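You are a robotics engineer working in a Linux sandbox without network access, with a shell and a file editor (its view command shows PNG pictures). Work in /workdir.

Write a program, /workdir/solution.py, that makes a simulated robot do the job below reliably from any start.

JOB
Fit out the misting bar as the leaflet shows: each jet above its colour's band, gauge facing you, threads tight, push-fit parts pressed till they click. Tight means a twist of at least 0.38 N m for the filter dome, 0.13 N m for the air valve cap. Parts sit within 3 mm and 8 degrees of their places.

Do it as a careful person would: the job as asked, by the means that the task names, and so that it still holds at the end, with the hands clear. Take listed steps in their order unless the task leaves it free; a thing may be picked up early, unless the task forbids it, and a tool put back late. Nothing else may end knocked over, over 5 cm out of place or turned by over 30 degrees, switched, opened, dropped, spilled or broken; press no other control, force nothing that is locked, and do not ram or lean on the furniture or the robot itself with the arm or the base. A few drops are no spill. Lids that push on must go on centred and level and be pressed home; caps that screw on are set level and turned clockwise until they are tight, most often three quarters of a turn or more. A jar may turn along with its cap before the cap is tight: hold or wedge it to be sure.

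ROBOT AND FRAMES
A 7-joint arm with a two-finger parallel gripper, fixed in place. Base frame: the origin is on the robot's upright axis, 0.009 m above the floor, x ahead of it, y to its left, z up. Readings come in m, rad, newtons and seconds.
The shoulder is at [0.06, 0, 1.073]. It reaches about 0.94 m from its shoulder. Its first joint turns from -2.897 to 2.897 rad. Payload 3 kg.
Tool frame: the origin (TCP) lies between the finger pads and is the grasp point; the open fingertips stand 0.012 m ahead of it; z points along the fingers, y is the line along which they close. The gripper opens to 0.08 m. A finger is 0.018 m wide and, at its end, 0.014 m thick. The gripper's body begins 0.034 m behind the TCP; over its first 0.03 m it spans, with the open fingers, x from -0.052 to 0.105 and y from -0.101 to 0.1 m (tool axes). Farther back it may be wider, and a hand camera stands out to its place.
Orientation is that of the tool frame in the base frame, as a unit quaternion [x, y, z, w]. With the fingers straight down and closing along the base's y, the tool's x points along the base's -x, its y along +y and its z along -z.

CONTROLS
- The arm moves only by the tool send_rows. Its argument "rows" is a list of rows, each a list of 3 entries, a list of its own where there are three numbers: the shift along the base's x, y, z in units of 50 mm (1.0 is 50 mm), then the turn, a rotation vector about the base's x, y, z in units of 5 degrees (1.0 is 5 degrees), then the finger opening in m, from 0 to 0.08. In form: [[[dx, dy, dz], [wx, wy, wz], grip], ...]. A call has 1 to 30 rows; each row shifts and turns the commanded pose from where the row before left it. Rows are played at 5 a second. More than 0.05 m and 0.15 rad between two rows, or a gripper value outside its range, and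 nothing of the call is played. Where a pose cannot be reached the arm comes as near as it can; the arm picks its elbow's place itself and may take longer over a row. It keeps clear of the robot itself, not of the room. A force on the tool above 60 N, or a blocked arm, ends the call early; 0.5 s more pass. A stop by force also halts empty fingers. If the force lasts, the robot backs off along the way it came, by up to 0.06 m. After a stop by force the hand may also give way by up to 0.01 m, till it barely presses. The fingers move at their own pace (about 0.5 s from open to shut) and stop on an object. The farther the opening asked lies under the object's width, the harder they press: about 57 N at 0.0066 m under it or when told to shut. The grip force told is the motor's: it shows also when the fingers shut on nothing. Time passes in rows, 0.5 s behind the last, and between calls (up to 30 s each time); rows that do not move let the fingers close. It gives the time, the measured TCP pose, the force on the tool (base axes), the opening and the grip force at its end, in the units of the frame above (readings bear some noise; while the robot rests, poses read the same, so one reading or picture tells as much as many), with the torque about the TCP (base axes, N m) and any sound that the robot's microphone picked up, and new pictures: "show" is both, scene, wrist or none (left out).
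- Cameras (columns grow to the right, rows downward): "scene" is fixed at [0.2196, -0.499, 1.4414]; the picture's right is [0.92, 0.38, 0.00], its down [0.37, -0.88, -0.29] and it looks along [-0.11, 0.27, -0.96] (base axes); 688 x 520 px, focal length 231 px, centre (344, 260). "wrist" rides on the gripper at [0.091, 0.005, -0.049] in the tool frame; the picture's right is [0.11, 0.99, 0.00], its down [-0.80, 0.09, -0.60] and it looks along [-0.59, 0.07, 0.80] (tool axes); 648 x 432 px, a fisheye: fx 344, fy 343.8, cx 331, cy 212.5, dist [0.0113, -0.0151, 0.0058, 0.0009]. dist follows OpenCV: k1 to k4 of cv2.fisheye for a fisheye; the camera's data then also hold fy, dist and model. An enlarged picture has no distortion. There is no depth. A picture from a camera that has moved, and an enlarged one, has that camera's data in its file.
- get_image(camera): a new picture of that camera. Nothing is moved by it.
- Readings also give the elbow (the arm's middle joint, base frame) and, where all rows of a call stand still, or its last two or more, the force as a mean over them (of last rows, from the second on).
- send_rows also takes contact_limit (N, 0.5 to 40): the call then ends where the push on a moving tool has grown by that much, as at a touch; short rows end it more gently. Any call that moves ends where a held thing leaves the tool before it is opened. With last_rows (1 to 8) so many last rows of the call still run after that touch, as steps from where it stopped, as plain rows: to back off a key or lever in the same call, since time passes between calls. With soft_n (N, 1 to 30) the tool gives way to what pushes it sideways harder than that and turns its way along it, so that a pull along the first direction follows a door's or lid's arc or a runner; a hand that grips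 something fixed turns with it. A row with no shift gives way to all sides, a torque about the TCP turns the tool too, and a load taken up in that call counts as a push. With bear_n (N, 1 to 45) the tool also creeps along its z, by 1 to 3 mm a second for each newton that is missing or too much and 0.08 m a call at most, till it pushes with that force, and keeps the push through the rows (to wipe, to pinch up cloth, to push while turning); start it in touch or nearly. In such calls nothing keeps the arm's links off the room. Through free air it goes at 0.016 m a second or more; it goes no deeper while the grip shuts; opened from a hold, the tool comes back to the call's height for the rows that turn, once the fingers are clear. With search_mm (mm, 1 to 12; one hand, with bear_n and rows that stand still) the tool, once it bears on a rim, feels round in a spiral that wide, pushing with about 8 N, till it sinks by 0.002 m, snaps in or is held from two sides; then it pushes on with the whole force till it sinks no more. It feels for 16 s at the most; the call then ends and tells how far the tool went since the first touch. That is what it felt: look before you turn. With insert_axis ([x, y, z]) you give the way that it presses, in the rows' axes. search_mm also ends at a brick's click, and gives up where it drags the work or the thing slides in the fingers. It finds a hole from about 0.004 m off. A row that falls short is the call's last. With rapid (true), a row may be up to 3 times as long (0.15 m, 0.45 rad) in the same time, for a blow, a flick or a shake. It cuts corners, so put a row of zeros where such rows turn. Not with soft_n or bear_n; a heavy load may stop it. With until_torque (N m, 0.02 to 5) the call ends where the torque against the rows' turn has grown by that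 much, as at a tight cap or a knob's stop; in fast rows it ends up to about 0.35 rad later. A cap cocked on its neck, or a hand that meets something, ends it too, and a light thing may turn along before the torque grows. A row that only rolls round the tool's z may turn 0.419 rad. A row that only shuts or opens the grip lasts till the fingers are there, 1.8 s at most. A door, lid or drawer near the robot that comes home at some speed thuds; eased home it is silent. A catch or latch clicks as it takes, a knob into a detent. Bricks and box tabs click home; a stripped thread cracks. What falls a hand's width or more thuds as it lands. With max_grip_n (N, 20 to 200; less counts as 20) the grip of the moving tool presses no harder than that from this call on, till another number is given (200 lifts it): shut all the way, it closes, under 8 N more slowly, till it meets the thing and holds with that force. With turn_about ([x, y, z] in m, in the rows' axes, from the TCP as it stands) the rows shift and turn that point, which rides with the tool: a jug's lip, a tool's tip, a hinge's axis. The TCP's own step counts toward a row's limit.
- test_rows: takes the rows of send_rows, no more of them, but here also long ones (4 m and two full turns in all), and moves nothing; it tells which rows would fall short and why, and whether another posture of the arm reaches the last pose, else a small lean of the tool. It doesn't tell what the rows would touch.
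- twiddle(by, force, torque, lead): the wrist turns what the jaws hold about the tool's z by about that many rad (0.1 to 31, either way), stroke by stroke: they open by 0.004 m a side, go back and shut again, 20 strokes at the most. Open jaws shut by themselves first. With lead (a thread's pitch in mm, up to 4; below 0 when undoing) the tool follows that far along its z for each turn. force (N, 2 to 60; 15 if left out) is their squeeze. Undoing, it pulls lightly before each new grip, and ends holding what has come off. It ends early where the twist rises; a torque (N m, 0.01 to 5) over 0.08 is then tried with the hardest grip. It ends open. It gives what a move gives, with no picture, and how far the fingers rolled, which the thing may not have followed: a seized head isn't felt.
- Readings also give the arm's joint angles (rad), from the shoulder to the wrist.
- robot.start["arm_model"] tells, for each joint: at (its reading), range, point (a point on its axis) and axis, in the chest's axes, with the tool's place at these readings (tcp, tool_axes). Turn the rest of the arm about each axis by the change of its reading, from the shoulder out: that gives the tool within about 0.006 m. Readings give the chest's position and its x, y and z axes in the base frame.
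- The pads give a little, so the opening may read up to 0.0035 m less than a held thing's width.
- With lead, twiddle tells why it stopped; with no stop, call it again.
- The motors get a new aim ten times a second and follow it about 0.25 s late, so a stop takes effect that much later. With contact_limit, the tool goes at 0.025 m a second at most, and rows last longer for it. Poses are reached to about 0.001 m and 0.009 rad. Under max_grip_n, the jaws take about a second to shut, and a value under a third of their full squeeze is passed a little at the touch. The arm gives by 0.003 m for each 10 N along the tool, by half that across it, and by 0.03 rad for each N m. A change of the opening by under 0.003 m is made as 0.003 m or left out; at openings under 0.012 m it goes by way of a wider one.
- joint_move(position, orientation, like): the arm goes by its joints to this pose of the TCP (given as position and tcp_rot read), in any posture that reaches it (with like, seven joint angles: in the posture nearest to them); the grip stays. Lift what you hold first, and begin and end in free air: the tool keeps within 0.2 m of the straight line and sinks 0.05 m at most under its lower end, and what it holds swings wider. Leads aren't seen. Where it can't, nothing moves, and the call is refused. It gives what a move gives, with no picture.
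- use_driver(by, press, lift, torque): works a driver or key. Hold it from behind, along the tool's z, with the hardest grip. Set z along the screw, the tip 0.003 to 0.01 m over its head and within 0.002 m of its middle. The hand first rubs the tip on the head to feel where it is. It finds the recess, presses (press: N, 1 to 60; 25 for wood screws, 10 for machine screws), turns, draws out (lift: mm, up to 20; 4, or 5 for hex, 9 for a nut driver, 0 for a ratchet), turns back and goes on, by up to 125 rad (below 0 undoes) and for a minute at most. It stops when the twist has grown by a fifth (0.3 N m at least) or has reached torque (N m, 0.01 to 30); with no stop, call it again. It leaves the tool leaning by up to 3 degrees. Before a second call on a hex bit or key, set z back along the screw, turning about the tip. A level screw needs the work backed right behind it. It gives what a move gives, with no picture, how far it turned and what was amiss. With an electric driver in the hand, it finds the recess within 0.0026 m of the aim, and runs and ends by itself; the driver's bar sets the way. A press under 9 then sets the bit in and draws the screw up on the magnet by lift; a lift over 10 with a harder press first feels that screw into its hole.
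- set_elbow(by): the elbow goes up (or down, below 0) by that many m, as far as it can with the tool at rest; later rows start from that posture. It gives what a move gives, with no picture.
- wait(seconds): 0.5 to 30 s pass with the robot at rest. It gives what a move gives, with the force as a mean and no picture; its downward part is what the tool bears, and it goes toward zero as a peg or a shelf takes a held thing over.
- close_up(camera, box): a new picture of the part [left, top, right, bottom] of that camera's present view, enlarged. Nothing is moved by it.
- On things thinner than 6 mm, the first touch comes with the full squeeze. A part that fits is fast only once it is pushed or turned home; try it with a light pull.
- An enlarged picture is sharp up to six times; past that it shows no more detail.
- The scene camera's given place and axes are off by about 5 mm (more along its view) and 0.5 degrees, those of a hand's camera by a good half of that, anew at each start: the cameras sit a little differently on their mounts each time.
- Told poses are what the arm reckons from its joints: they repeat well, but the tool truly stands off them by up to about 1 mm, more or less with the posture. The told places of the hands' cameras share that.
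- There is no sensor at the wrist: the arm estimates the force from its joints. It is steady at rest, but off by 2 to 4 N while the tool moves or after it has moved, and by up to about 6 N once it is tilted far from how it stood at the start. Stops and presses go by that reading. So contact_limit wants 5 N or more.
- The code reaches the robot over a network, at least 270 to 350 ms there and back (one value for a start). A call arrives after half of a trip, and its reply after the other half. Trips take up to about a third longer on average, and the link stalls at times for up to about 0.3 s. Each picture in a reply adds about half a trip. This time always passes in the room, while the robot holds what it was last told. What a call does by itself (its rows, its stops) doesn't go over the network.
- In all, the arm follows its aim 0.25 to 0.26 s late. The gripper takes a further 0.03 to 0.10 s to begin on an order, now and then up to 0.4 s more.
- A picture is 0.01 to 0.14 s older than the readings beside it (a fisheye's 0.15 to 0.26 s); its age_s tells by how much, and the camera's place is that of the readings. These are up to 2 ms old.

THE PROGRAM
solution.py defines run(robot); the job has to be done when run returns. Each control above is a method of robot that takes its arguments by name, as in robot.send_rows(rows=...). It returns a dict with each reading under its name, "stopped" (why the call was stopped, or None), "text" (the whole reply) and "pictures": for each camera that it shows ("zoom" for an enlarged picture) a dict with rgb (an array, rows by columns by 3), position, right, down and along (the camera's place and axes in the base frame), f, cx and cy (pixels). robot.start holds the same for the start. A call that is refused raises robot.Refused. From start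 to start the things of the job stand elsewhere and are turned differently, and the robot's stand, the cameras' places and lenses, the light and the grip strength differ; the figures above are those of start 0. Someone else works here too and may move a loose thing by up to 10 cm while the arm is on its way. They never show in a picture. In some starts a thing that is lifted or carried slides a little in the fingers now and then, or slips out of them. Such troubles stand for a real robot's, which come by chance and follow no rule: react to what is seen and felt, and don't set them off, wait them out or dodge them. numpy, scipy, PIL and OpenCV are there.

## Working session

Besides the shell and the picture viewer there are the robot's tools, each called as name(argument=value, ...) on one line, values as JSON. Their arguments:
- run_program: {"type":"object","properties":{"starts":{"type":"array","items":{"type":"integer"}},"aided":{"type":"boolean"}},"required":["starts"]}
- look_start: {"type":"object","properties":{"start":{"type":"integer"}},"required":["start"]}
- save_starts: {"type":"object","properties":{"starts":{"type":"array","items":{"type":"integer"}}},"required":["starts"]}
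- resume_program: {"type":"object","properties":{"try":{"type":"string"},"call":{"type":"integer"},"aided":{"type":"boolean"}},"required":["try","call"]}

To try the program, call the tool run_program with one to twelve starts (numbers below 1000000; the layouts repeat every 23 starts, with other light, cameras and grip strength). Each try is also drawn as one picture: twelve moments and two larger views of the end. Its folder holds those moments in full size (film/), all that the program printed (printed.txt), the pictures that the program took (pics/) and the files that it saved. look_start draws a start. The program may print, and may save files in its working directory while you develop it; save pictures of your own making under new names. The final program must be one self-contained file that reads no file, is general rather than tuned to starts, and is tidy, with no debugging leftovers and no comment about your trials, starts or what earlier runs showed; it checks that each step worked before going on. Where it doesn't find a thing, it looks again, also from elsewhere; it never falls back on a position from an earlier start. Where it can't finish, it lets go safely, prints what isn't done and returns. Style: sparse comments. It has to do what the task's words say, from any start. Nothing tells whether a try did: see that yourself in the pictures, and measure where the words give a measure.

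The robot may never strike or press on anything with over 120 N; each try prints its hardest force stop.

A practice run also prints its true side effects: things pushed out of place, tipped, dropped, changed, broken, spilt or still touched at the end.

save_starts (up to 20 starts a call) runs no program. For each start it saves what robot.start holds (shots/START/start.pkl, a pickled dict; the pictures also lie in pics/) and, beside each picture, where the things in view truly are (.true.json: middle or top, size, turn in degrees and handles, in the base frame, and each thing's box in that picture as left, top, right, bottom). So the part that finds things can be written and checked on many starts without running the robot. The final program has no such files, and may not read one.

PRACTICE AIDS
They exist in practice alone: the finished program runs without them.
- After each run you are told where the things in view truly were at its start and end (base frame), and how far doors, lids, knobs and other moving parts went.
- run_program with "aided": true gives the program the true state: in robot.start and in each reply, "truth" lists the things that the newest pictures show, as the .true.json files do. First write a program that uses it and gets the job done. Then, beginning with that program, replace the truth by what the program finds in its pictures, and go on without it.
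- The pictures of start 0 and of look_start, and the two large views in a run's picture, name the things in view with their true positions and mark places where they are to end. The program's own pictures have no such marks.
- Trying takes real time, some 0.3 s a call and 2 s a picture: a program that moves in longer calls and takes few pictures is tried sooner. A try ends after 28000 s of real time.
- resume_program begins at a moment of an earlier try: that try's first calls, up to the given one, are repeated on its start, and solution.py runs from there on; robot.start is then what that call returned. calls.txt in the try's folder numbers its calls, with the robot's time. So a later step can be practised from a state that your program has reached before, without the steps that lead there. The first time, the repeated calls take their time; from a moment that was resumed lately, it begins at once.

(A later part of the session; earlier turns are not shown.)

run_program(starts=[311,312,313,314,315,316,317,318,319,320,321,344])

```text
start 311: the program ran to its end; ended at 1044 s after 480 calls; force stops 0; side effects: none; picture: runs/070_start311/film.png
truly, at the start (base frame, m): seal ring middle [0.113, 0.577, 0.756], turned 153.0 degrees; valve float middle [0.476, 0.386, 0.747], turned -47.0 degrees; mesh cartridge middle [0.071, 0.741, 0.759], turned -75.0 degrees; filter dome middle [0.264, 0.572, 0.754], turned -12.0 degrees; air valve cap middle [0.644, 0.347, 0.742], turned 114.0 degrees; small pressure gauge middle [0.13, 0.668, 0.741], turned 110.0 degrees; mist riser middle [0.359, 0.373, 0.773], turned -136.0 degrees; mist riser middle [0.404, 0.337, 0.773], turned 62.0 degrees; mist riser middle [0.449, 0.301, 0.773], turned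 130.0 degrees; mist riser middle [0.494, 0.265, 0.773], turned 150.0 degrees; blue jet middle [0.366, 0.289, 0.752], turned 126.0 degrees; orange jet middle [0.219, 0.463, 0.738], turned 66.0 degrees; green jet middle [0.333, 0.469, 0.738], turned -27.0 degrees; red jet middle [0.55, 0.174, 0.738], turned 137.0 degrees; mist spreader middle [0.186, 0.42, 0.739], turned -58.0 degrees; mist spreader middle [0.303, 0.396, 0.739], turned 95.0 degrees
truly, at the end (base frame, m): seal ring middle [0.279, 0.683, 0.788], turned 144.0 degrees; filter dome middle [0.279, 0.683, 0.821], turned 107.0 degrees; air valve cap middle [0.552, 0.42, 0.807], turned 16.0 degrees; small pressure gauge middle [0.327, 0.636, 0.806], turned -44.0 degrees; mist riser middle [0.372, 0.593, 0.811], turned -120.0 degrees; mist riser middle [0.417, 0.55, 0.811], turned 79.0 degrees; mist riser middle [0.462, 0.507, 0.811], turned 147.0 degrees; mist riser middle [0.507, 0.463, 0.811], turned 166.0 degrees; blue jet middle [0.372, 0.593, 0.856], turned 141.0 degrees; orange jet middle [0.417, 0.55, 0.856], turned -138.0 degrees; green jet middle [0.462, 0.507, 0.856], turned -149.0 degrees; red jet middle [0.507, 0.463, 0.856], turned -103.0 degrees; mist spreader middle [0.417, 0.55, 0.872], turned -72.0 degrees; mist spreader middle [0.462, 0.507, 0.872], turned 36.0 degrees; mist spreader middle [0.372, 0.593, 0.872], turned -38.0 degrees; mist spreader middle [0.507, 0.463, 0.872], turned -103.0 degrees
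The misting bar is fitted out.

start 312: the program ran to its end; ended at 1221 s after 518 calls; force stops 0; side effects: none; picture: runs/070_start312/film.png
truly, at the start (base frame, m): seal ring middle [0.264, 0.505, 0.773], turned 107.0 degrees; valve float middle [0.757, 0.007, 0.764], turned 123.0 degrees; mesh cartridge middle [0.44, 0.4, 0.776], turned -144.0 degrees; filter dome middle [0.358, 0.571, 0.771], turned -87.0 degrees; air valve cap middle [0.733, 0.098, 0.759], turned -41.0 degrees; small pressure gauge middle [0.304, 0.657, 0.757], turned -59.0 degrees; mist riser middle [0.486, 0.252, 0.79], turned 15.0 degrees; mist riser middle [0.534, 0.218, 0.79], turned -27.0 degrees; mist riser middle [0.582, 0.183, 0.79], turned -144.0 degrees; mist riser middle [0.63, 0.149, 0.79], turned -15.0 degrees; blue jet middle [0.589, 0.391, 0.763], turned -95.0 degrees; orange jet middle [0.336, 0.379, 0.755], turned -31.0 degrees; green jet middle [0.408, 0.233, 0.755], turned -3.0 degrees; red jet middle [0.452, 0.463, 0.755], turned 146.0 degrees; mist spreader middle [0.568, 0.283, 0.756], turned 76.0 degrees; mist spreader middle [0.715, 0.314, 0.764], turned -109.0 degrees
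truly, at the end (base frame, m): seal ring middle [0.477, 0.595, 0.806], turned 102.0 degrees; filter dome middle [0.476, 0.595, 0.839], turned -88.0 degrees; air valve cap middle [0.696, 0.275, 0.826], turned 6.0 degrees; small pressure gauge middle [0.515, 0.538, 0.824], turned -55.0 degrees; mist riser middle [0.551, 0.486, 0.83], turned 20.0 degrees; mist riser middle [0.588, 0.433, 0.83], turned -8.0 degrees; mist riser middle [0.624, 0.38, 0.83], turned -124.0 degrees; mist riser middle [0.66, 0.328, 0.83], turned -10.0 degrees; blue jet middle [0.551, 0.486, 0.875], turned 143.0 degrees; orange jet middle [0.588, 0.433, 0.875], turned -111.0 degrees; green jet middle [0.624, 0.38, 0.875], turned -134.0 degrees; red jet middle [0.66, 0.328, 0.875], turned -169.0 degrees; mist spreader middle [0.588, 0.433, 0.892], turned 80.0 degrees; mist spreader middle [0.624, 0.38, 0.892], turned 149.0 degrees; mist spreader middle [0.551, 0.486, 0.892], turned 158.0 degrees; mist spreader middle [0.66, 0.328, 0.892], turned 4.0 degrees
The misting bar is fitted out.

start 313: the program ran to its end; ended at 1121 s after 493 calls; force stops 0; side effects: none; picture: runs/070_start313/film.png
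truly, at the start (base frame, m): seal ring middle [0.342, 0.42, 0.773], turned 151.0 degrees; valve float middle [0.504, 0.19, 0.765], turned -164.0 degrees; mesh cartridge middle [0.752, -0.012, 0.776], turned -65.0 degrees; filter dome middle [0.487, 0.603, 0.771], turned -83.0 degrees; air valve cap middle [0.843, -0.025, 0.759], turned -36.0 degrees; small pressure gauge middle [0.331, 0.529, 0.758], turned 125.0 degrees; mist riser middle [0.636, 0.191, 0.79], turned 68.0 degrees; mist riser middle [0.669, 0.145, 0.79], turned -146.0 degrees; mist riser middle [0.702, 0.099, 0.79], turned 54.0 degrees; mist riser middle [0.734, 0.052, 0.79], turned -157.0 degrees; blue jet middle [0.64, -0.063, 0.756], turned -92.0 degrees; green jet middle [0.824, 0.022, 0.756], turned 8.0 degrees; red jet middle [0.813, 0.111, 0.756], turned -66.0 degrees; mist spreader middle [0.581, 0.294, 0.756], turned 4.0 degrees; mist spreader middle [0.513, 0.274, 0.756], turned -4.0 degrees; mist spreader middle [0.45, 0.126, 0.756], turned -56.0 degrees
truly, at the end (base frame, m): seal ring middle [0.534, 0.502, 0.804], turned 166.0 degrees; filter dome middle [0.534, 0.503, 0.837], turned 104.0 degrees; air valve cap middle [0.745, 0.194, 0.824], turned -133.0 degrees; small pressure gauge middle [0.571, 0.448, 0.822], turned -56.0 degrees; mist riser middle [0.606, 0.397, 0.828], turned 87.0 degrees; mist riser middle [0.641, 0.346, 0.828], turned -142.0 degrees; mist riser middle [0.675, 0.295, 0.828], turned 73.0 degrees; mist riser middle [0.71, 0.245, 0.828], turned -137.0 degrees; blue jet middle [0.606, 0.397, 0.871], turned -161.0 degrees; orange jet middle [0.641, 0.346, 0.871], turned -163.0 degrees; green jet middle [0.675, 0.295, 0.871], turned -130.0 degrees; red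 jet middle [0.71, 0.245, 0.871], turned -180.0 degrees; mist spreader middle [0.641, 0.346, 0.887], turned 9.0 degrees; mist spreader middle [0.606, 0.397, 0.887], turned 5.0 degrees; mist spreader middle [0.675, 0.295, 0.887], turned -55.0 degrees; mist spreader middle [0.71, 0.245, 0.887], turned 69.0 degrees
the orange jet has slipped out of the fingers
The misting bar is fitted out.

start 314: the program ran to its end; ended at 1296 s after 560 calls; force stops 0; side effects: none; picture: runs/070_start314/film.png
truly, at the start (base frame, m): seal ring middle [0.131, 0.633, 0.77], turned -60.0 degrees; valve float middle [0.546, 0.187, 0.76], turned -89.0 degrees; mesh cartridge middle [0.292, 0.666, 0.773], turned -6.0 degrees; filter dome middle [0.217, 0.807, 0.768], turned -156.0 degrees; air valve cap middle [0.631, 0.358, 0.763], turned -109.0 degrees; small pressure gauge middle [0.75, 0.269, 0.753], turned 88.0 degrees; mist riser middle [0.452, 0.425, 0.787], turned 157.0 degrees; mist riser middle [0.493, 0.381, 0.787], turned 168.0 degrees; mist riser middle [0.535, 0.338, 0.787], turned -77.0 degrees; mist riser middle [0.577, 0.294, 0.787], turned -167.0 degrees; blue jet middle [0.447, 0.528, 0.751], turned -110.0 degrees; orange jet middle [0.378, 0.311, 0.751], turned 168.0 degrees; green jet middle [0.598, 0.149, 0.751], turned 88.0 degrees; red jet middle [0.567, 0.382, 0.751], turned -23.0 degrees; mist spreader middle [0.33, 0.424, 0.752], turned 87.0 degrees; mist spreader middle [0.388, 0.487, 0.752], turned -139.0 degrees
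truly, at the end (base frame, m): seal ring middle [0.373, 0.708, 0.803], turned -68.0 degrees; filter dome middle [0.373, 0.708, 0.837], turned -19.0 degrees; air valve cap middle [0.634, 0.409, 0.823], turned 38.0 degrees; small pressure gauge middle [0.419, 0.655, 0.822], turned -49.0 degrees; mist riser middle [0.462, 0.606, 0.827], turned 169.0 degrees; mist riser middle [0.505, 0.556, 0.827], turned 179.0 degrees; mist riser middle [0.548, 0.507, 0.827], turned -66.0 degrees; mist riser middle [0.591, 0.458, 0.827], turned -157.0 degrees; blue jet middle [0.462, 0.606, 0.874], turned -90.0 degrees; orange jet middle [0.505, 0.556, 0.874], turned -90.0 degrees; green jet middle [0.548, 0.507, 0.874], turned -56.0 degrees; red jet middle [0.591, 0.458, 0.874], turned 75.0 degrees; mist spreader middle [0.505, 0.556, 0.891], turned 83.0 degrees; mist spreader middle [0.462, 0.606, 0.891], turned -143.0 degrees; mist spreader middle [0.548, 0.507, 0.891], turned -44.0 degrees; mist spreader middle [0.591, 0.458, 0.891], turned -41.0 degrees
the green jet is not where it was expected
the red jet has slipped out of the fingers
The misting bar is fitted out.

start 315: the program ran to its end; ended at 1103 s after 482 calls; force stops 0; side effects: none; picture: runs/070_start315/film.png
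truly, at the start (base frame, m): seal ring middle [0.049, 0.551, 0.76], turned 144.0 degrees; valve float middle [0.515, 0.274, 0.75], turned 56.0 degrees; mesh cartridge middle [0.141, 0.703, 0.763], turned -57.0 degrees; filter dome middle [-0.049, 0.629, 0.758], turned 36.0 degrees; air valve cap middle [0.591, 0.12, 0.744], turned -120.0 degrees; small pressure gauge middle [0.307, 0.472, 0.742], turned 0.0 degrees; mist riser middle [0.332, 0.371, 0.779], turned -76.0 degrees; mist riser middle [0.379, 0.326, 0.779], turned -77.0 degrees; mist riser middle [0.425, 0.281, 0.779], turned -156.0 degrees; mist riser middle [0.472, 0.235, 0.779], turned -141.0 degrees; blue jet middle [0.354, 0.163, 0.74], turned 112.0 degrees; orange jet middle [0.253, 0.261, 0.74], turned 30.0 degrees; green jet middle [0.501, 0.179, 0.74], turned 20.0 degrees; red jet middle [0.155, 0.604, 0.74], turned -120.0 degrees; mist spreader middle [0.185, 0.442, 0.74], turned 65.0 degrees; mist spreader middle [0.259, 0.517, 0.74], turned 5.0 degrees
truly, at the end (base frame, m): seal ring middle [0.244, 0.677, 0.795], turned 118.0 degrees; filter dome middle [0.244, 0.676, 0.833], turned 11.0 degrees; air valve cap middle [0.525, 0.356, 0.817], turned -46.0 degrees; small pressure gauge middle [0.294, 0.62, 0.816], turned -49.0 degrees; mist riser middle [0.34, 0.567, 0.822], turned -64.0 degrees; mist riser middle [0.386, 0.514, 0.822], turned -65.0 degrees; mist riser middle [0.432, 0.461, 0.822], turned -146.0 degrees; mist riser middle [0.479, 0.408, 0.822], turned -129.0 degrees; blue jet middle [0.34, 0.567, 0.872], turned -138.0 degrees; orange jet middle [0.386, 0.514, 0.872], turned -173.0 degrees; green jet middle [0.432, 0.461, 0.872], turned 147.0 degrees; red jet middle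 [0.479, 0.408, 0.872], turned -178.0 degrees; mist spreader middle [0.34, 0.567, 0.89], turned 61.0 degrees; mist spreader middle [0.432, 0.461, 0.89], turned 31.0 degrees; mist spreader middle [0.386, 0.514, 0.89], turned -111.0 degrees; mist spreader middle [0.479, 0.408, 0.89], turned 39.0 degrees
The misting bar is fitted out.

start 316: the program ran to its end; ended at 1182 s after 489 calls; force stops 0; side effects: none; picture: runs/070_start316/film.png
truly, at the start (base frame, m): seal ring middle [0.264, 0.557, 0.767], turned -67.0 degrees; valve float middle [0.825, 0.009, 0.758], turned -58.0 degrees; mesh cartridge middle [0.442, 0.387, 0.771], turned -173.0 degrees; filter dome middle [0.412, 0.54, 0.765], turned 88.0 degrees; air valve cap middle [0.763, 0.173, 0.752], turned -144.0 degrees; small pressure gauge middle [0.447, 0.777, 0.75], turned 3.0 degrees; mist riser middle [0.53, 0.325, 0.786], turned 21.0 degrees; mist riser middle [0.57, 0.275, 0.786], turned 179.0 degrees; mist riser middle [0.609, 0.225, 0.786], turned -72.0 degrees; mist riser middle [0.648, 0.176, 0.786], turned -115.0 degrees; blue jet middle [0.64, 0.263, 0.748], turned -173.0 degrees; orange jet middle [0.52, 0.117, 0.748], turned -176.0 degrees; green jet middle [0.602, 0.397, 0.756], turned -170.0 degrees; red jet middle [0.488, 0.437, 0.748], turned 15.0 degrees; mist spreader middle [0.279, 0.412, 0.749], turned -140.0 degrees; mist spreader middle [0.156, 0.647, 0.749], turned -53.0 degrees
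truly, at the end (base frame, m): seal ring middle [0.447, 0.629, 0.802], turned -66.0 degrees; filter dome middle [0.447, 0.629, 0.839], turned -110.0 degrees; air valve cap middle [0.717, 0.31, 0.824], turned 162.0 degrees; small pressure gauge middle [0.495, 0.573, 0.823], turned -49.0 degrees; mist riser middle [0.539, 0.52, 0.828], turned 31.0 degrees; mist riser middle [0.584, 0.468, 0.828], turned -170.0 degrees; mist riser middle [0.628, 0.415, 0.828], turned -62.0 degrees; mist riser middle [0.673, 0.363, 0.828], turned -90.0 degrees; blue jet middle [0.539, 0.52, 0.877], turned -106.0 degrees; orange jet middle [0.584, 0.468, 0.877], turned -91.0 degrees; green jet middle [0.628, 0.415, 0.877], turned -141.0 degrees; red jet middle [0.673, 0.363, 0.877], turned -153.0 degrees; mist spreader middle [0.628, 0.415, 0.895], turned -160.0 degrees; mist spreader middle [0.673, 0.363, 0.895], turned -103.0 degrees; mist spreader middle [0.539, 0.52, 0.895], turned 174.0 degrees; mist spreader middle [0.584, 0.468, 0.895], turned 73.0 degrees
The misting bar is fitted out.

start 317: the program ran to its end; ended at 1273 s after 629 calls; force stops 0; side effects: none; picture: runs/070_start317/film.png
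truly, at the start (base frame, m): seal ring middle [0.163, 0.592, 0.765], turned -41.0 degrees; valve float middle [0.4, 0.44, 0.757], turned -34.0 degrees; mesh cartridge middle [0.364, 0.522, 0.768], turned 170.0 degrees; filter dome middle [0.23, 0.712, 0.763], turned 5.0 degrees; air valve cap middle [0.811, 0.373, 0.751], turned 27.0 degrees; small pressure gauge middle [0.309, 0.778, 0.75], turned -127.0 degrees; mist riser middle [0.432, 0.38, 0.781], turned -102.0 degrees; mist riser middle [0.48, 0.35, 0.781], turned -164.0 degrees; mist riser middle [0.528, 0.321, 0.781], turned 131.0 degrees; mist riser middle [0.576, 0.292, 0.781], turned -86.0 degrees; blue jet middle [0.528, 0.147, 0.748], turned -97.0 degrees; orange jet middle [0.286, 0.409, 0.748], turned 74.0 degrees; green jet middle [0.686, 0.238, 0.748], turned 129.0 degrees; red jet middle [0.689, 0.317, 0.748], turned -139.0 degrees; mist spreader middle [0.261, 0.461, 0.748], turned 165.0 degrees; mist spreader middle [0.445, 0.471, 0.748], turned -95.0 degrees
truly, at the end (base frame, m): seal ring middle [0.368, 0.653, 0.796], turned -65.0 degrees; filter dome middle [0.368, 0.653, 0.828], turned -121.0 degrees; air valve cap middle [0.634, 0.396, 0.815], turned 17.0 degrees; small pressure gauge middle [0.415, 0.608, 0.814], turned -44.0 degrees; mist riser middle [0.459, 0.565, 0.819], turned -86.0 degrees; mist riser middle [0.503, 0.523, 0.819], turned -163.0 degrees; mist riser middle [0.546, 0.481, 0.819], turned 147.0 degrees; mist riser middle [0.59, 0.439, 0.819], turned -69.0 degrees; blue jet middle [0.459, 0.565, 0.862], turned -118.0 degrees; orange jet middle [0.503, 0.523, 0.862], turned -150.0 degrees; green jet middle [0.546, 0.481, 0.862], turned -138.0 degrees; red jet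 middle [0.59, 0.439, 0.862], turned 164.0 degrees; mist spreader middle [0.546, 0.481, 0.878], turned 151.0 degrees; mist spreader middle [0.59, 0.439, 0.878], turned -80.0 degrees; mist spreader middle [0.503, 0.523, 0.878], turned -6.0 degrees; mist spreader middle [0.459, 0.565, 0.878], turned 123.0 degrees
The misting bar is fitted out.

start 318: the program ran to its end; ended at 1145 s after 483 calls; force stops 0; side effects: none; picture: runs/070_start318/film.png
truly, at the start (base frame, m): seal ring middle [0.238, 0.639, 0.77], turned -49.0 degrees; valve float middle [0.675, 0.134, 0.762], turned 23.0 degrees; mesh cartridge middle [0.211, 0.78, 0.773], turned -55.0 degrees; filter dome middle [0.341, 0.624, 0.769], turned -166.0 degrees; air valve cap middle [0.771, 0.169, 0.757], turned -147.0 degrees; small pressure gauge middle [0.305, 0.727, 0.755], turned -15.0 degrees; mist riser middle [0.457, 0.361, 0.787], turned -142.0 degrees; mist riser middle [0.503, 0.329, 0.787], turned -13.0 degrees; mist riser middle [0.549, 0.298, 0.787], turned 30.0 degrees; mist riser middle [0.596, 0.266, 0.787], turned 130.0 degrees; blue jet middle [0.448, 0.529, 0.753], turned -25.0 degrees; orange jet middle [0.374, 0.357, 0.753], turned -137.0 degrees; green jet middle [0.395, 0.451, 0.753], turned 44.0 degrees; red jet middle [0.75, 0.28, 0.753], turned -11.0 degrees; mist spreader middle [0.385, 0.567, 0.754], turned -128.0 degrees; mist spreader middle [0.244, 0.76, 0.754], turned -29.0 degrees
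truly, at the end (base frame, m): seal ring middle [0.434, 0.674, 0.801], turned -60.0 degrees; filter dome middle [0.434, 0.674, 0.834], turned -59.0 degrees; air valve cap middle [0.661, 0.382, 0.821], turned 177.0 degrees; small pressure gauge middle [0.474, 0.622, 0.819], turned -52.0 degrees; mist riser middle [0.512, 0.574, 0.824], turned -134.0 degrees; mist riser middle [0.549, 0.526, 0.824], turned -5.0 degrees; mist riser middle [0.586, 0.478, 0.824], turned 23.0 degrees; mist riser middle [0.624, 0.43, 0.824], turned 138.0 degrees; blue jet middle [0.512, 0.574, 0.868], turned -122.0 degrees; orange jet middle [0.549, 0.526, 0.868], turned -126.0 degrees; green jet middle [0.586, 0.478, 0.868], turned -176.0 degrees; red jet middle [0.624, 0.43, 0.868], turned -172.0 degrees; mist spreader middle [0.512, 0.574, 0.883], turned -149.0 degrees; mist spreader middle [0.586, 0.478, 0.883], turned -66.0 degrees; mist spreader middle [0.549, 0.526, 0.883], turned -133.0 degrees; mist spreader middle [0.624, 0.43, 0.883], turned 57.0 degrees
The misting bar is fitted out.

start 319: the program ran to its end; ended at 1097 s after 452 calls; force stops 0; side effects: none; picture: runs/070_start319/film.png
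truly, at the start (base frame, m): seal ring middle [0.157, 0.702, 0.764], turned 148.0 degrees; valve float middle [0.151, 0.576, 0.756], turned -6.0 degrees; mesh cartridge middle [0.829, 0.222, 0.767], turned 80.0 degrees; filter dome middle [0.317, 0.416, 0.762], turned 16.0 degrees; air valve cap middle [0.826, 0.307, 0.75], turned -29.0 degrees; small pressure gauge middle [0.449, 0.389, 0.749], turned -167.0 degrees; mist riser middle [0.532, 0.382, 0.781], turned -20.0 degrees; mist riser middle [0.582, 0.356, 0.781], turned 114.0 degrees; mist riser middle [0.632, 0.329, 0.781], turned 121.0 degrees; mist riser middle [0.683, 0.303, 0.781], turned -20.0 degrees; blue jet middle [0.75, 0.324, 0.747], turned -145.0 degrees; orange jet middle [0.522, 0.456, 0.747], turned 105.0 degrees; green jet middle [0.378, 0.34, 0.747], turned 45.0 degrees; red jet middle [0.218, 0.461, 0.747], turned -4.0 degrees; mist spreader middle [0.482, 0.495, 0.747], turned 23.0 degrees; mist spreader middle [0.522, 0.251, 0.747], turned 83.0 degrees
truly, at the end (base frame, m): seal ring middle [0.4, 0.645, 0.795], turned 135.0 degrees; filter dome middle [0.4, 0.646, 0.828], turned 28.0 degrees; air valve cap middle [0.677, 0.396, 0.815], turned -123.0 degrees; small pressure gauge middle [0.449, 0.601, 0.813], turned -42.0 degrees; mist riser middle [0.494, 0.56, 0.818], turned -2.0 degrees; mist riser middle [0.54, 0.519, 0.818], turned 132.0 degrees; mist riser middle [0.586, 0.478, 0.818], turned 124.0 degrees; mist riser middle [0.631, 0.437, 0.818], turned -17.0 degrees; blue jet middle [0.494, 0.56, 0.862], turned -72.0 degrees; orange jet middle [0.54, 0.519, 0.862], turned -121.0 degrees; green jet middle [0.586, 0.478, 0.862], turned -166.0 degrees; red jet middle [0.631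, 0.437, 0.862], turned -147.0 degrees; mist spreader middle [0.631, 0.437, 0.878], turned 11.0 degrees; mist spreader middle [0.54, 0.519, 0.878], turned 101.0 degrees; mist spreader middle [0.494, 0.56, 0.878], turned -130.0 degrees; mist spreader middle [0.586, 0.478, 0.878], turned 116.0 degrees
The misting bar is fitted out.

start 320: the program ran to its end; ended at 1210 s after 522 calls; force stops 0; side effects: none; picture: runs/070_start320/film.png
truly, at the start (base frame, m): seal ring middle [0.219, 0.625, 0.766], turned -48.0 degrees; valve float middle [0.496, 0.236, 0.757], turned -174.0 degrees; mesh cartridge middle [0.357, 0.434, 0.768], turned 165.0 degrees; filter dome middle [0.334, 0.815, 0.764], turned 91.0 degrees; air valve cap middle [0.699, 0.215, 0.752], turned -64.0 degrees; small pressure gauge middle [0.259, 0.702, 0.75], turned 28.0 degrees; mist riser middle [0.504, 0.401, 0.782], turned -48.0 degrees; mist riser middle [0.543, 0.359, 0.782], turned -48.0 degrees; mist riser middle [0.581, 0.317, 0.782], turned -48.0 degrees; mist riser middle [0.619, 0.275, 0.782], turned -48.0 degrees; blue jet middle [0.74, 0.276, 0.748], turned 97.0 degrees; orange jet middle [0.653, 0.313, 0.748], turned -16.0 degrees; green jet middle [0.761, 0.222, 0.748], turned 128.0 degrees; red jet middle [0.587, 0.599, 0.748], turned -68.0 degrees; mist spreader middle [0.394, 0.615, 0.749], turned -122.0 degrees; mist spreader middle [0.335, 0.506, 0.749], turned 37.0 degrees
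truly, at the end (base frame, m): seal ring middle [0.425, 0.687, 0.797], turned -55.0 degrees; filter dome middle [0.426, 0.687, 0.829], turned 80.0 degrees; air valve cap middle [0.677, 0.411, 0.816], turned -117.0 degrees; small pressure gauge middle [0.47, 0.638, 0.815], turned -48.0 degrees; mist riser middle [0.512, 0.593, 0.82], turned -35.0 degrees; mist riser middle [0.553, 0.548, 0.82], turned -35.0 degrees; mist riser middle [0.594, 0.502, 0.82], turned -35.0 degrees; mist riser middle [0.636, 0.457, 0.82], turned -35.0 degrees; blue jet middle [0.512, 0.593, 0.864], turned -122.0 degrees; orange jet middle [0.553, 0.548, 0.864], turned 153.0 degrees; green jet middle [0.594, 0.502, 0.864], turned -137.0 degrees; red jet middle [0.636, 0.457, 0.864], turned -136.0 degrees; mist spreader middle [0.594, 0.502, 0.88], turned -140.0 degrees; mist spreader middle [0.553, 0.548, 0.88], turned 35.0 degrees; mist spreader middle [0.636, 0.457, 0.88], turned -46.0 degrees; mist spreader middle [0.512, 0.593, 0.88], turned -17.0 degrees
The misting bar is fitted out.

start 321: the program ran to its end; ended at 1513 s after 726 calls; force stops 0; side effects: none; picture: runs/070_start321/film.png
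truly, at the start (base frame, m): seal ring middle [0.191, 0.573, 0.768], turned -39.0 degrees; valve float middle [0.596, 0.145, 0.759], turned -130.0 degrees; mesh cartridge middle [0.306, 0.688, 0.771], turned -124.0 degrees; filter dome middle [0.316, 0.821, 0.766], turned -13.0 degrees; air valve cap middle [0.655, 0.127, 0.753], turned 141.0 degrees; small pressure gauge middle [0.435, 0.542, 0.756], turned -62.0 degrees; mist riser middle [0.489, 0.398, 0.787], turned 156.0 degrees; mist riser middle [0.535, 0.355, 0.787], turned -54.0 degrees; mist riser middle [0.582, 0.311, 0.787], turned 116.0 degrees; mist riser middle [0.628, 0.267, 0.787], turned -137.0 degrees; blue jet middle [0.507, 0.433, 0.749], turned 112.0 degrees; orange jet middle [0.649, 0.332, 0.749], turned -174.0 degrees; green jet middle [0.488, 0.226, 0.749], turned 104.0 degrees; red jet middle [0.536, 0.404, 0.748], turned 31.0 degrees; mist spreader middle [0.312, 0.62, 0.749], turned 22.0 degrees; mist spreader middle [0.182, 0.496, 0.749], turned 88.0 degrees
truly, at the end (base frame, m): seal ring middle [0.414, 0.648, 0.803], turned -79.0 degrees; filter dome middle [0.414, 0.648, 0.84], turned -42.0 degrees; air valve cap middle [0.716, 0.356, 0.825], turned -151.0 degrees; small pressure gauge middle [0.468, 0.596, 0.823], turned -44.0 degrees; mist riser middle [0.517, 0.548, 0.829], turned 157.0 degrees; mist riser middle [0.567, 0.5, 0.829], turned -38.0 degrees; mist riser middle [0.616, 0.452, 0.829], turned 106.0 degrees; mist riser middle [0.666, 0.404, 0.829], turned -136.0 degrees; blue jet middle [0.517, 0.548, 0.878], turned -146.0 degrees; orange jet middle [0.567, 0.5, 0.878], turned -146.0 degrees; green jet middle [0.616, 0.452, 0.878], turned 165.0 degrees; red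 jet middle [0.666, 0.404, 0.878], turned -25.0 degrees; mist spreader middle [0.666, 0.404, 0.896], turned 54.0 degrees; mist spreader middle [0.616, 0.452, 0.896], turned 60.0 degrees; mist spreader middle [0.517, 0.548, 0.896], turned 83.0 degrees; mist spreader middle [0.567, 0.5, 0.896], turned -95.0 degrees
the fingers did not get the ring
The misting bar is fitted out.

start 344: the program ran to its end; ended at 1686 s after 729 calls; force stops 0; side effects: none; picture: runs/070_start344/film.png
truly, at the start (base frame, m): seal ring middle [0.191, 0.573, 0.768], turned -39.0 degrees; valve float middle [0.596, 0.145, 0.759], turned -130.0 degrees; mesh cartridge middle [0.306, 0.688, 0.771], turned -124.0 degrees; filter dome middle [0.316, 0.821, 0.766], turned -13.0 degrees; air valve cap middle [0.655, 0.127, 0.753], turned 141.0 degrees; small pressure gauge middle [0.435, 0.542, 0.756], turned -62.0 degrees; mist riser middle [0.489, 0.398, 0.787], turned 156.0 degrees; mist riser middle [0.535, 0.355, 0.787], turned -54.0 degrees; mist riser middle [0.582, 0.311, 0.787], turned 116.0 degrees; mist riser middle [0.628, 0.267, 0.787], turned -137.0 degrees; blue jet middle [0.507, 0.433, 0.749], turned 112.0 degrees; orange jet middle [0.649, 0.332, 0.749], turned -174.0 degrees; green jet middle [0.488, 0.226, 0.749], turned 104.0 degrees; red jet middle [0.539, 0.399, 0.748], turned 34.0 degrees; mist spreader middle [0.312, 0.62, 0.749], turned 22.0 degrees; mist spreader middle [0.182, 0.496, 0.749], turned 88.0 degrees
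truly, at the end (base frame, m): seal ring middle [0.414, 0.648, 0.803], turned -27.0 degrees; filter dome middle [0.414, 0.648, 0.84], turned -41.0 degrees; air valve cap middle [0.716, 0.356, 0.825], turned -153.0 degrees; small pressure gauge middle [0.468, 0.596, 0.823], turned -44.0 degrees; mist riser middle [0.517, 0.548, 0.829], turned 157.0 degrees; mist riser middle [0.567, 0.5, 0.829], turned -38.0 degrees; mist riser middle [0.616, 0.452, 0.829], turned 117.0 degrees; mist riser middle [0.666, 0.404, 0.829], turned -137.0 degrees; blue jet middle [0.517, 0.548, 0.878], turned -120.0 degrees; orange jet middle [0.567, 0.5, 0.878], turned -101.0 degrees; green jet middle [0.616, 0.452, 0.878], turned 165.0 degrees; red jet middle [0.666, 0.404, 0.878], turned -27.0 degrees; mist spreader middle [0.616, 0.452, 0.896], turned 52.0 degrees; mist spreader middle [0.567, 0.5, 0.896], turned 59.0 degrees; mist spreader middle [0.517, 0.548, 0.896], turned 83.0 degrees; mist spreader middle [0.666, 0.404, 0.896], turned -110.0 degrees
there is no room to grip the riser
there is no room to grip the riser
there is no room to grip the riser
there is no room to grip the riser
there is no room to grip the riser
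there is no room to grip the riser
there is no room to grip the riser
there is no room to grip the riser
there is no room to grip the riser
there is no room to grip the riser
there is no room to grip the riser
there is no room to grip the riser
there is no room to grip the riser
there is no room to grip the riser
there is no room to grip the riser
there is no room to grip the riser
there is no room to grip the riser
there is no room to grip the riser
there is no room to grip the riser
there is no room to grip the riser
there is no room to grip the riser
there is no room to grip the riser
there is no room to grip the riser
there is no room to grip the riser
there is no room to grip the riser
there is no room to grip the riser
there is no room to grip the riser
there is no room to grip the riser
there is no room to grip the riser
there is no room to grip the riser
there is no room to grip the riser
there is no room to grip the riser
there is no room to grip the riser
there is no room to grip the riser
there is no room to grip the riser
The misting bar is fitted out.
```

```bash
cd /workdir; grep "sight\|SETB\|FILLED" runs/070_start344/log.txt | cut -c1-100 | head -24; grep "sight\|SETB\|FILLED" runs/070_start321/log.txt | cut -c1-100 | head -14; ls runs/070_start344/s*.pkl | head -3; for s in 069_start300 069_start301 069_start302 069_start309 070_start317 070_start321; do echo $s $(grep "^==" runs/$s/log.txt | grep "slot [12] " | cut -c4-14 | tr '\n' ' '); done
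```

```text
 sight#35 blue jet 0.84 [ 88.2 -96.3   8. ] tilt 90.6 az 156 moved [-0.6  0.3 -0.5]
 sight#37 riser 0.95 [  83.8 -127.2    5.4] tilt 0.2 az 165 moved [0.3 0.  0.5]
 sight#42 blue jet 0.85 [ 88.2 -96.4   7.9] tilt 90.7 az 156 moved [ 0.  -0.1 -0.1]
 sight#44 riser 0.95 [  83.6 -127.3    5.9] tilt 0.2 az 174 moved [-0.2 -0.1  0.5]
 sight#49 blue jet 0.87 [ 88.2 -96.2   8. ] tilt 90.8 az 156 moved [0.  0.2 0.1]
 sight#51 riser 0.95 [  84.  -127.4    6. ] tilt 0.3 az -169 moved [ 0.4 -0.1  0.1]
 sight#56 blue jet 0.85 [ 88.1 -96.3   7.7] tilt 90.6 az 156 moved [-0.1 -0.1 -0.3]
 sight#58 riser 0.95 [  83.8 -127.3    5.8] tilt 0.2 az -175 moved [-0.2  0.1 -0.2]
 sight#63 blue jet 0.85 [ 88.2 -96.3   7.4] tilt 90.7 az 156 moved [ 0.1  0.  -0.3]
 sight#65 riser 0.95 [  83.7 -127.6    5.8] tilt 0.2 az -171 moved [-0.1 -0.3  0. ]
 sight#70 float 1.00 [ 336.1 -235.3   -0.3] tilt 0.2 az 130 moved [-1.1  0.3 -0.3]
FILLED float
 sight#84 blue jet 0.85 [ 88.4 -96.3   7.2] tilt 90.5 az 156 moved [ 0.2  0.  -0.2]
 sight#86 riser 0.94 [  83.7 -127.5    5.9] tilt 0.3 az -178 moved [0.  0.1 0.1]
 sight#91 blue jet 0.84 [ 88.1 -95.8   6.9] tilt 90.2 az 156 moved [-0.3  0.5 -0.3]
 sight#93 riser 0.93 [  83.9 -127.4    5.9] tilt 0.2 az -170 moved [0.2 0.1 0. ]
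 sight#98 blue jet 0.85 [ 88.3 -95.7   7.1] tilt 90.7 az 156 moved [0.2 0.1 0.2]
 sight#100 riser 0.95 [  83.5 -127.4    6. ] tilt 0.2 az -178 moved [-0.4  0.   0.1]
 sight#105 blue jet 0.87 [ 88.  -95.4   5.6] tilt 88.5 az 157 moved [-0.3  0.3 -1.5]
 sight#107 riser 0.95 [  83.5 -127.5    5.8] tilt 0.2 az -176 moved [ 0.  -0.1 -0.2]
 sight#112 blue jet 0.86 [ 88.2 -95.2   4.9] tilt 88.6 az 157 moved [ 0.2  0.2 -0.7]
 sight#114 riser 0.94 [  83.8 -127.6    6. ] tilt 0.3 az -175 moved [ 0.3 -0.1  0.2]
 sight#119 ring 0.96 [-252.2 -208.9   26.6] tilt 0.4 az 125 moved [-0.8 -1.2 -0.9]
FILLED ring
 sight#35 blue jet 0.94 [ 88.5 -96.6   9. ] tilt 89.9 az 156 moved [0.5 0.5 1.1]
 sight#44 blue jet 0.99 [ 48.2 -88.9   8.8] tilt 89.9 az 149 moved [ 6.7  0.1 -0.2]
 sight#46 red jet 0.65 [129.7 -94.8   8.7] tilt 90.0 az 165 moved [-0.2  0.1  1.2]
 sight#58 float 1.00 [ 336.5 -235.4   -0.2] tilt 0.1 az 102 moved [ 0.   0.7 -0.1]
FILLED float
 sight#72 ring 0.97 [-251.7 -208.7   27. ] tilt 0.3 az 124 moved [ 0.3 -0.3 -0.4]
SETBACK advance the fingers did not get the ring
 sight#211 ring 0.96 [-252.2 -208.3   27. ] tilt 0.3 az 135 moved [-0.5  0.4  0. ]
FILLED ring
 sight#310 cartridge 0.89 [-248.2  -46.6    1.1] tilt 0.1 az -113 moved [ 0.2 -0.5 -0.3]
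FILLED cartridge
 sight#324 cap 0.98 [ 391.8 -207.3   -0. ] tilt 0.2 az -154 moved [-0.4  0.7  1.4]
FILLED cap
 sight#348 dome 0.98 [-352.    86.3   26. ] tilt 89.8 az -59 moved [ 0.  -0.5  0.9]
runs/070_start344/s068.pkl
runs/070_start344/s117.pkl
runs/070_start344/s189.pkl
069_start300 #47 slot 1 #140 slot 2
069_start301 #71 slot 1 #177 slot 1 #238 slot 2
069_start302 #60 slot 1 #124 slot 1 #239 slot 2
069_start309 #60 slot 1 #171 slot 1 #195 slot 2
070_start317 #47 slot 1 #150 slot 1 #174 slot 2
070_start321 #70 slot 1 #209 slot 1 #308 slot 2
```

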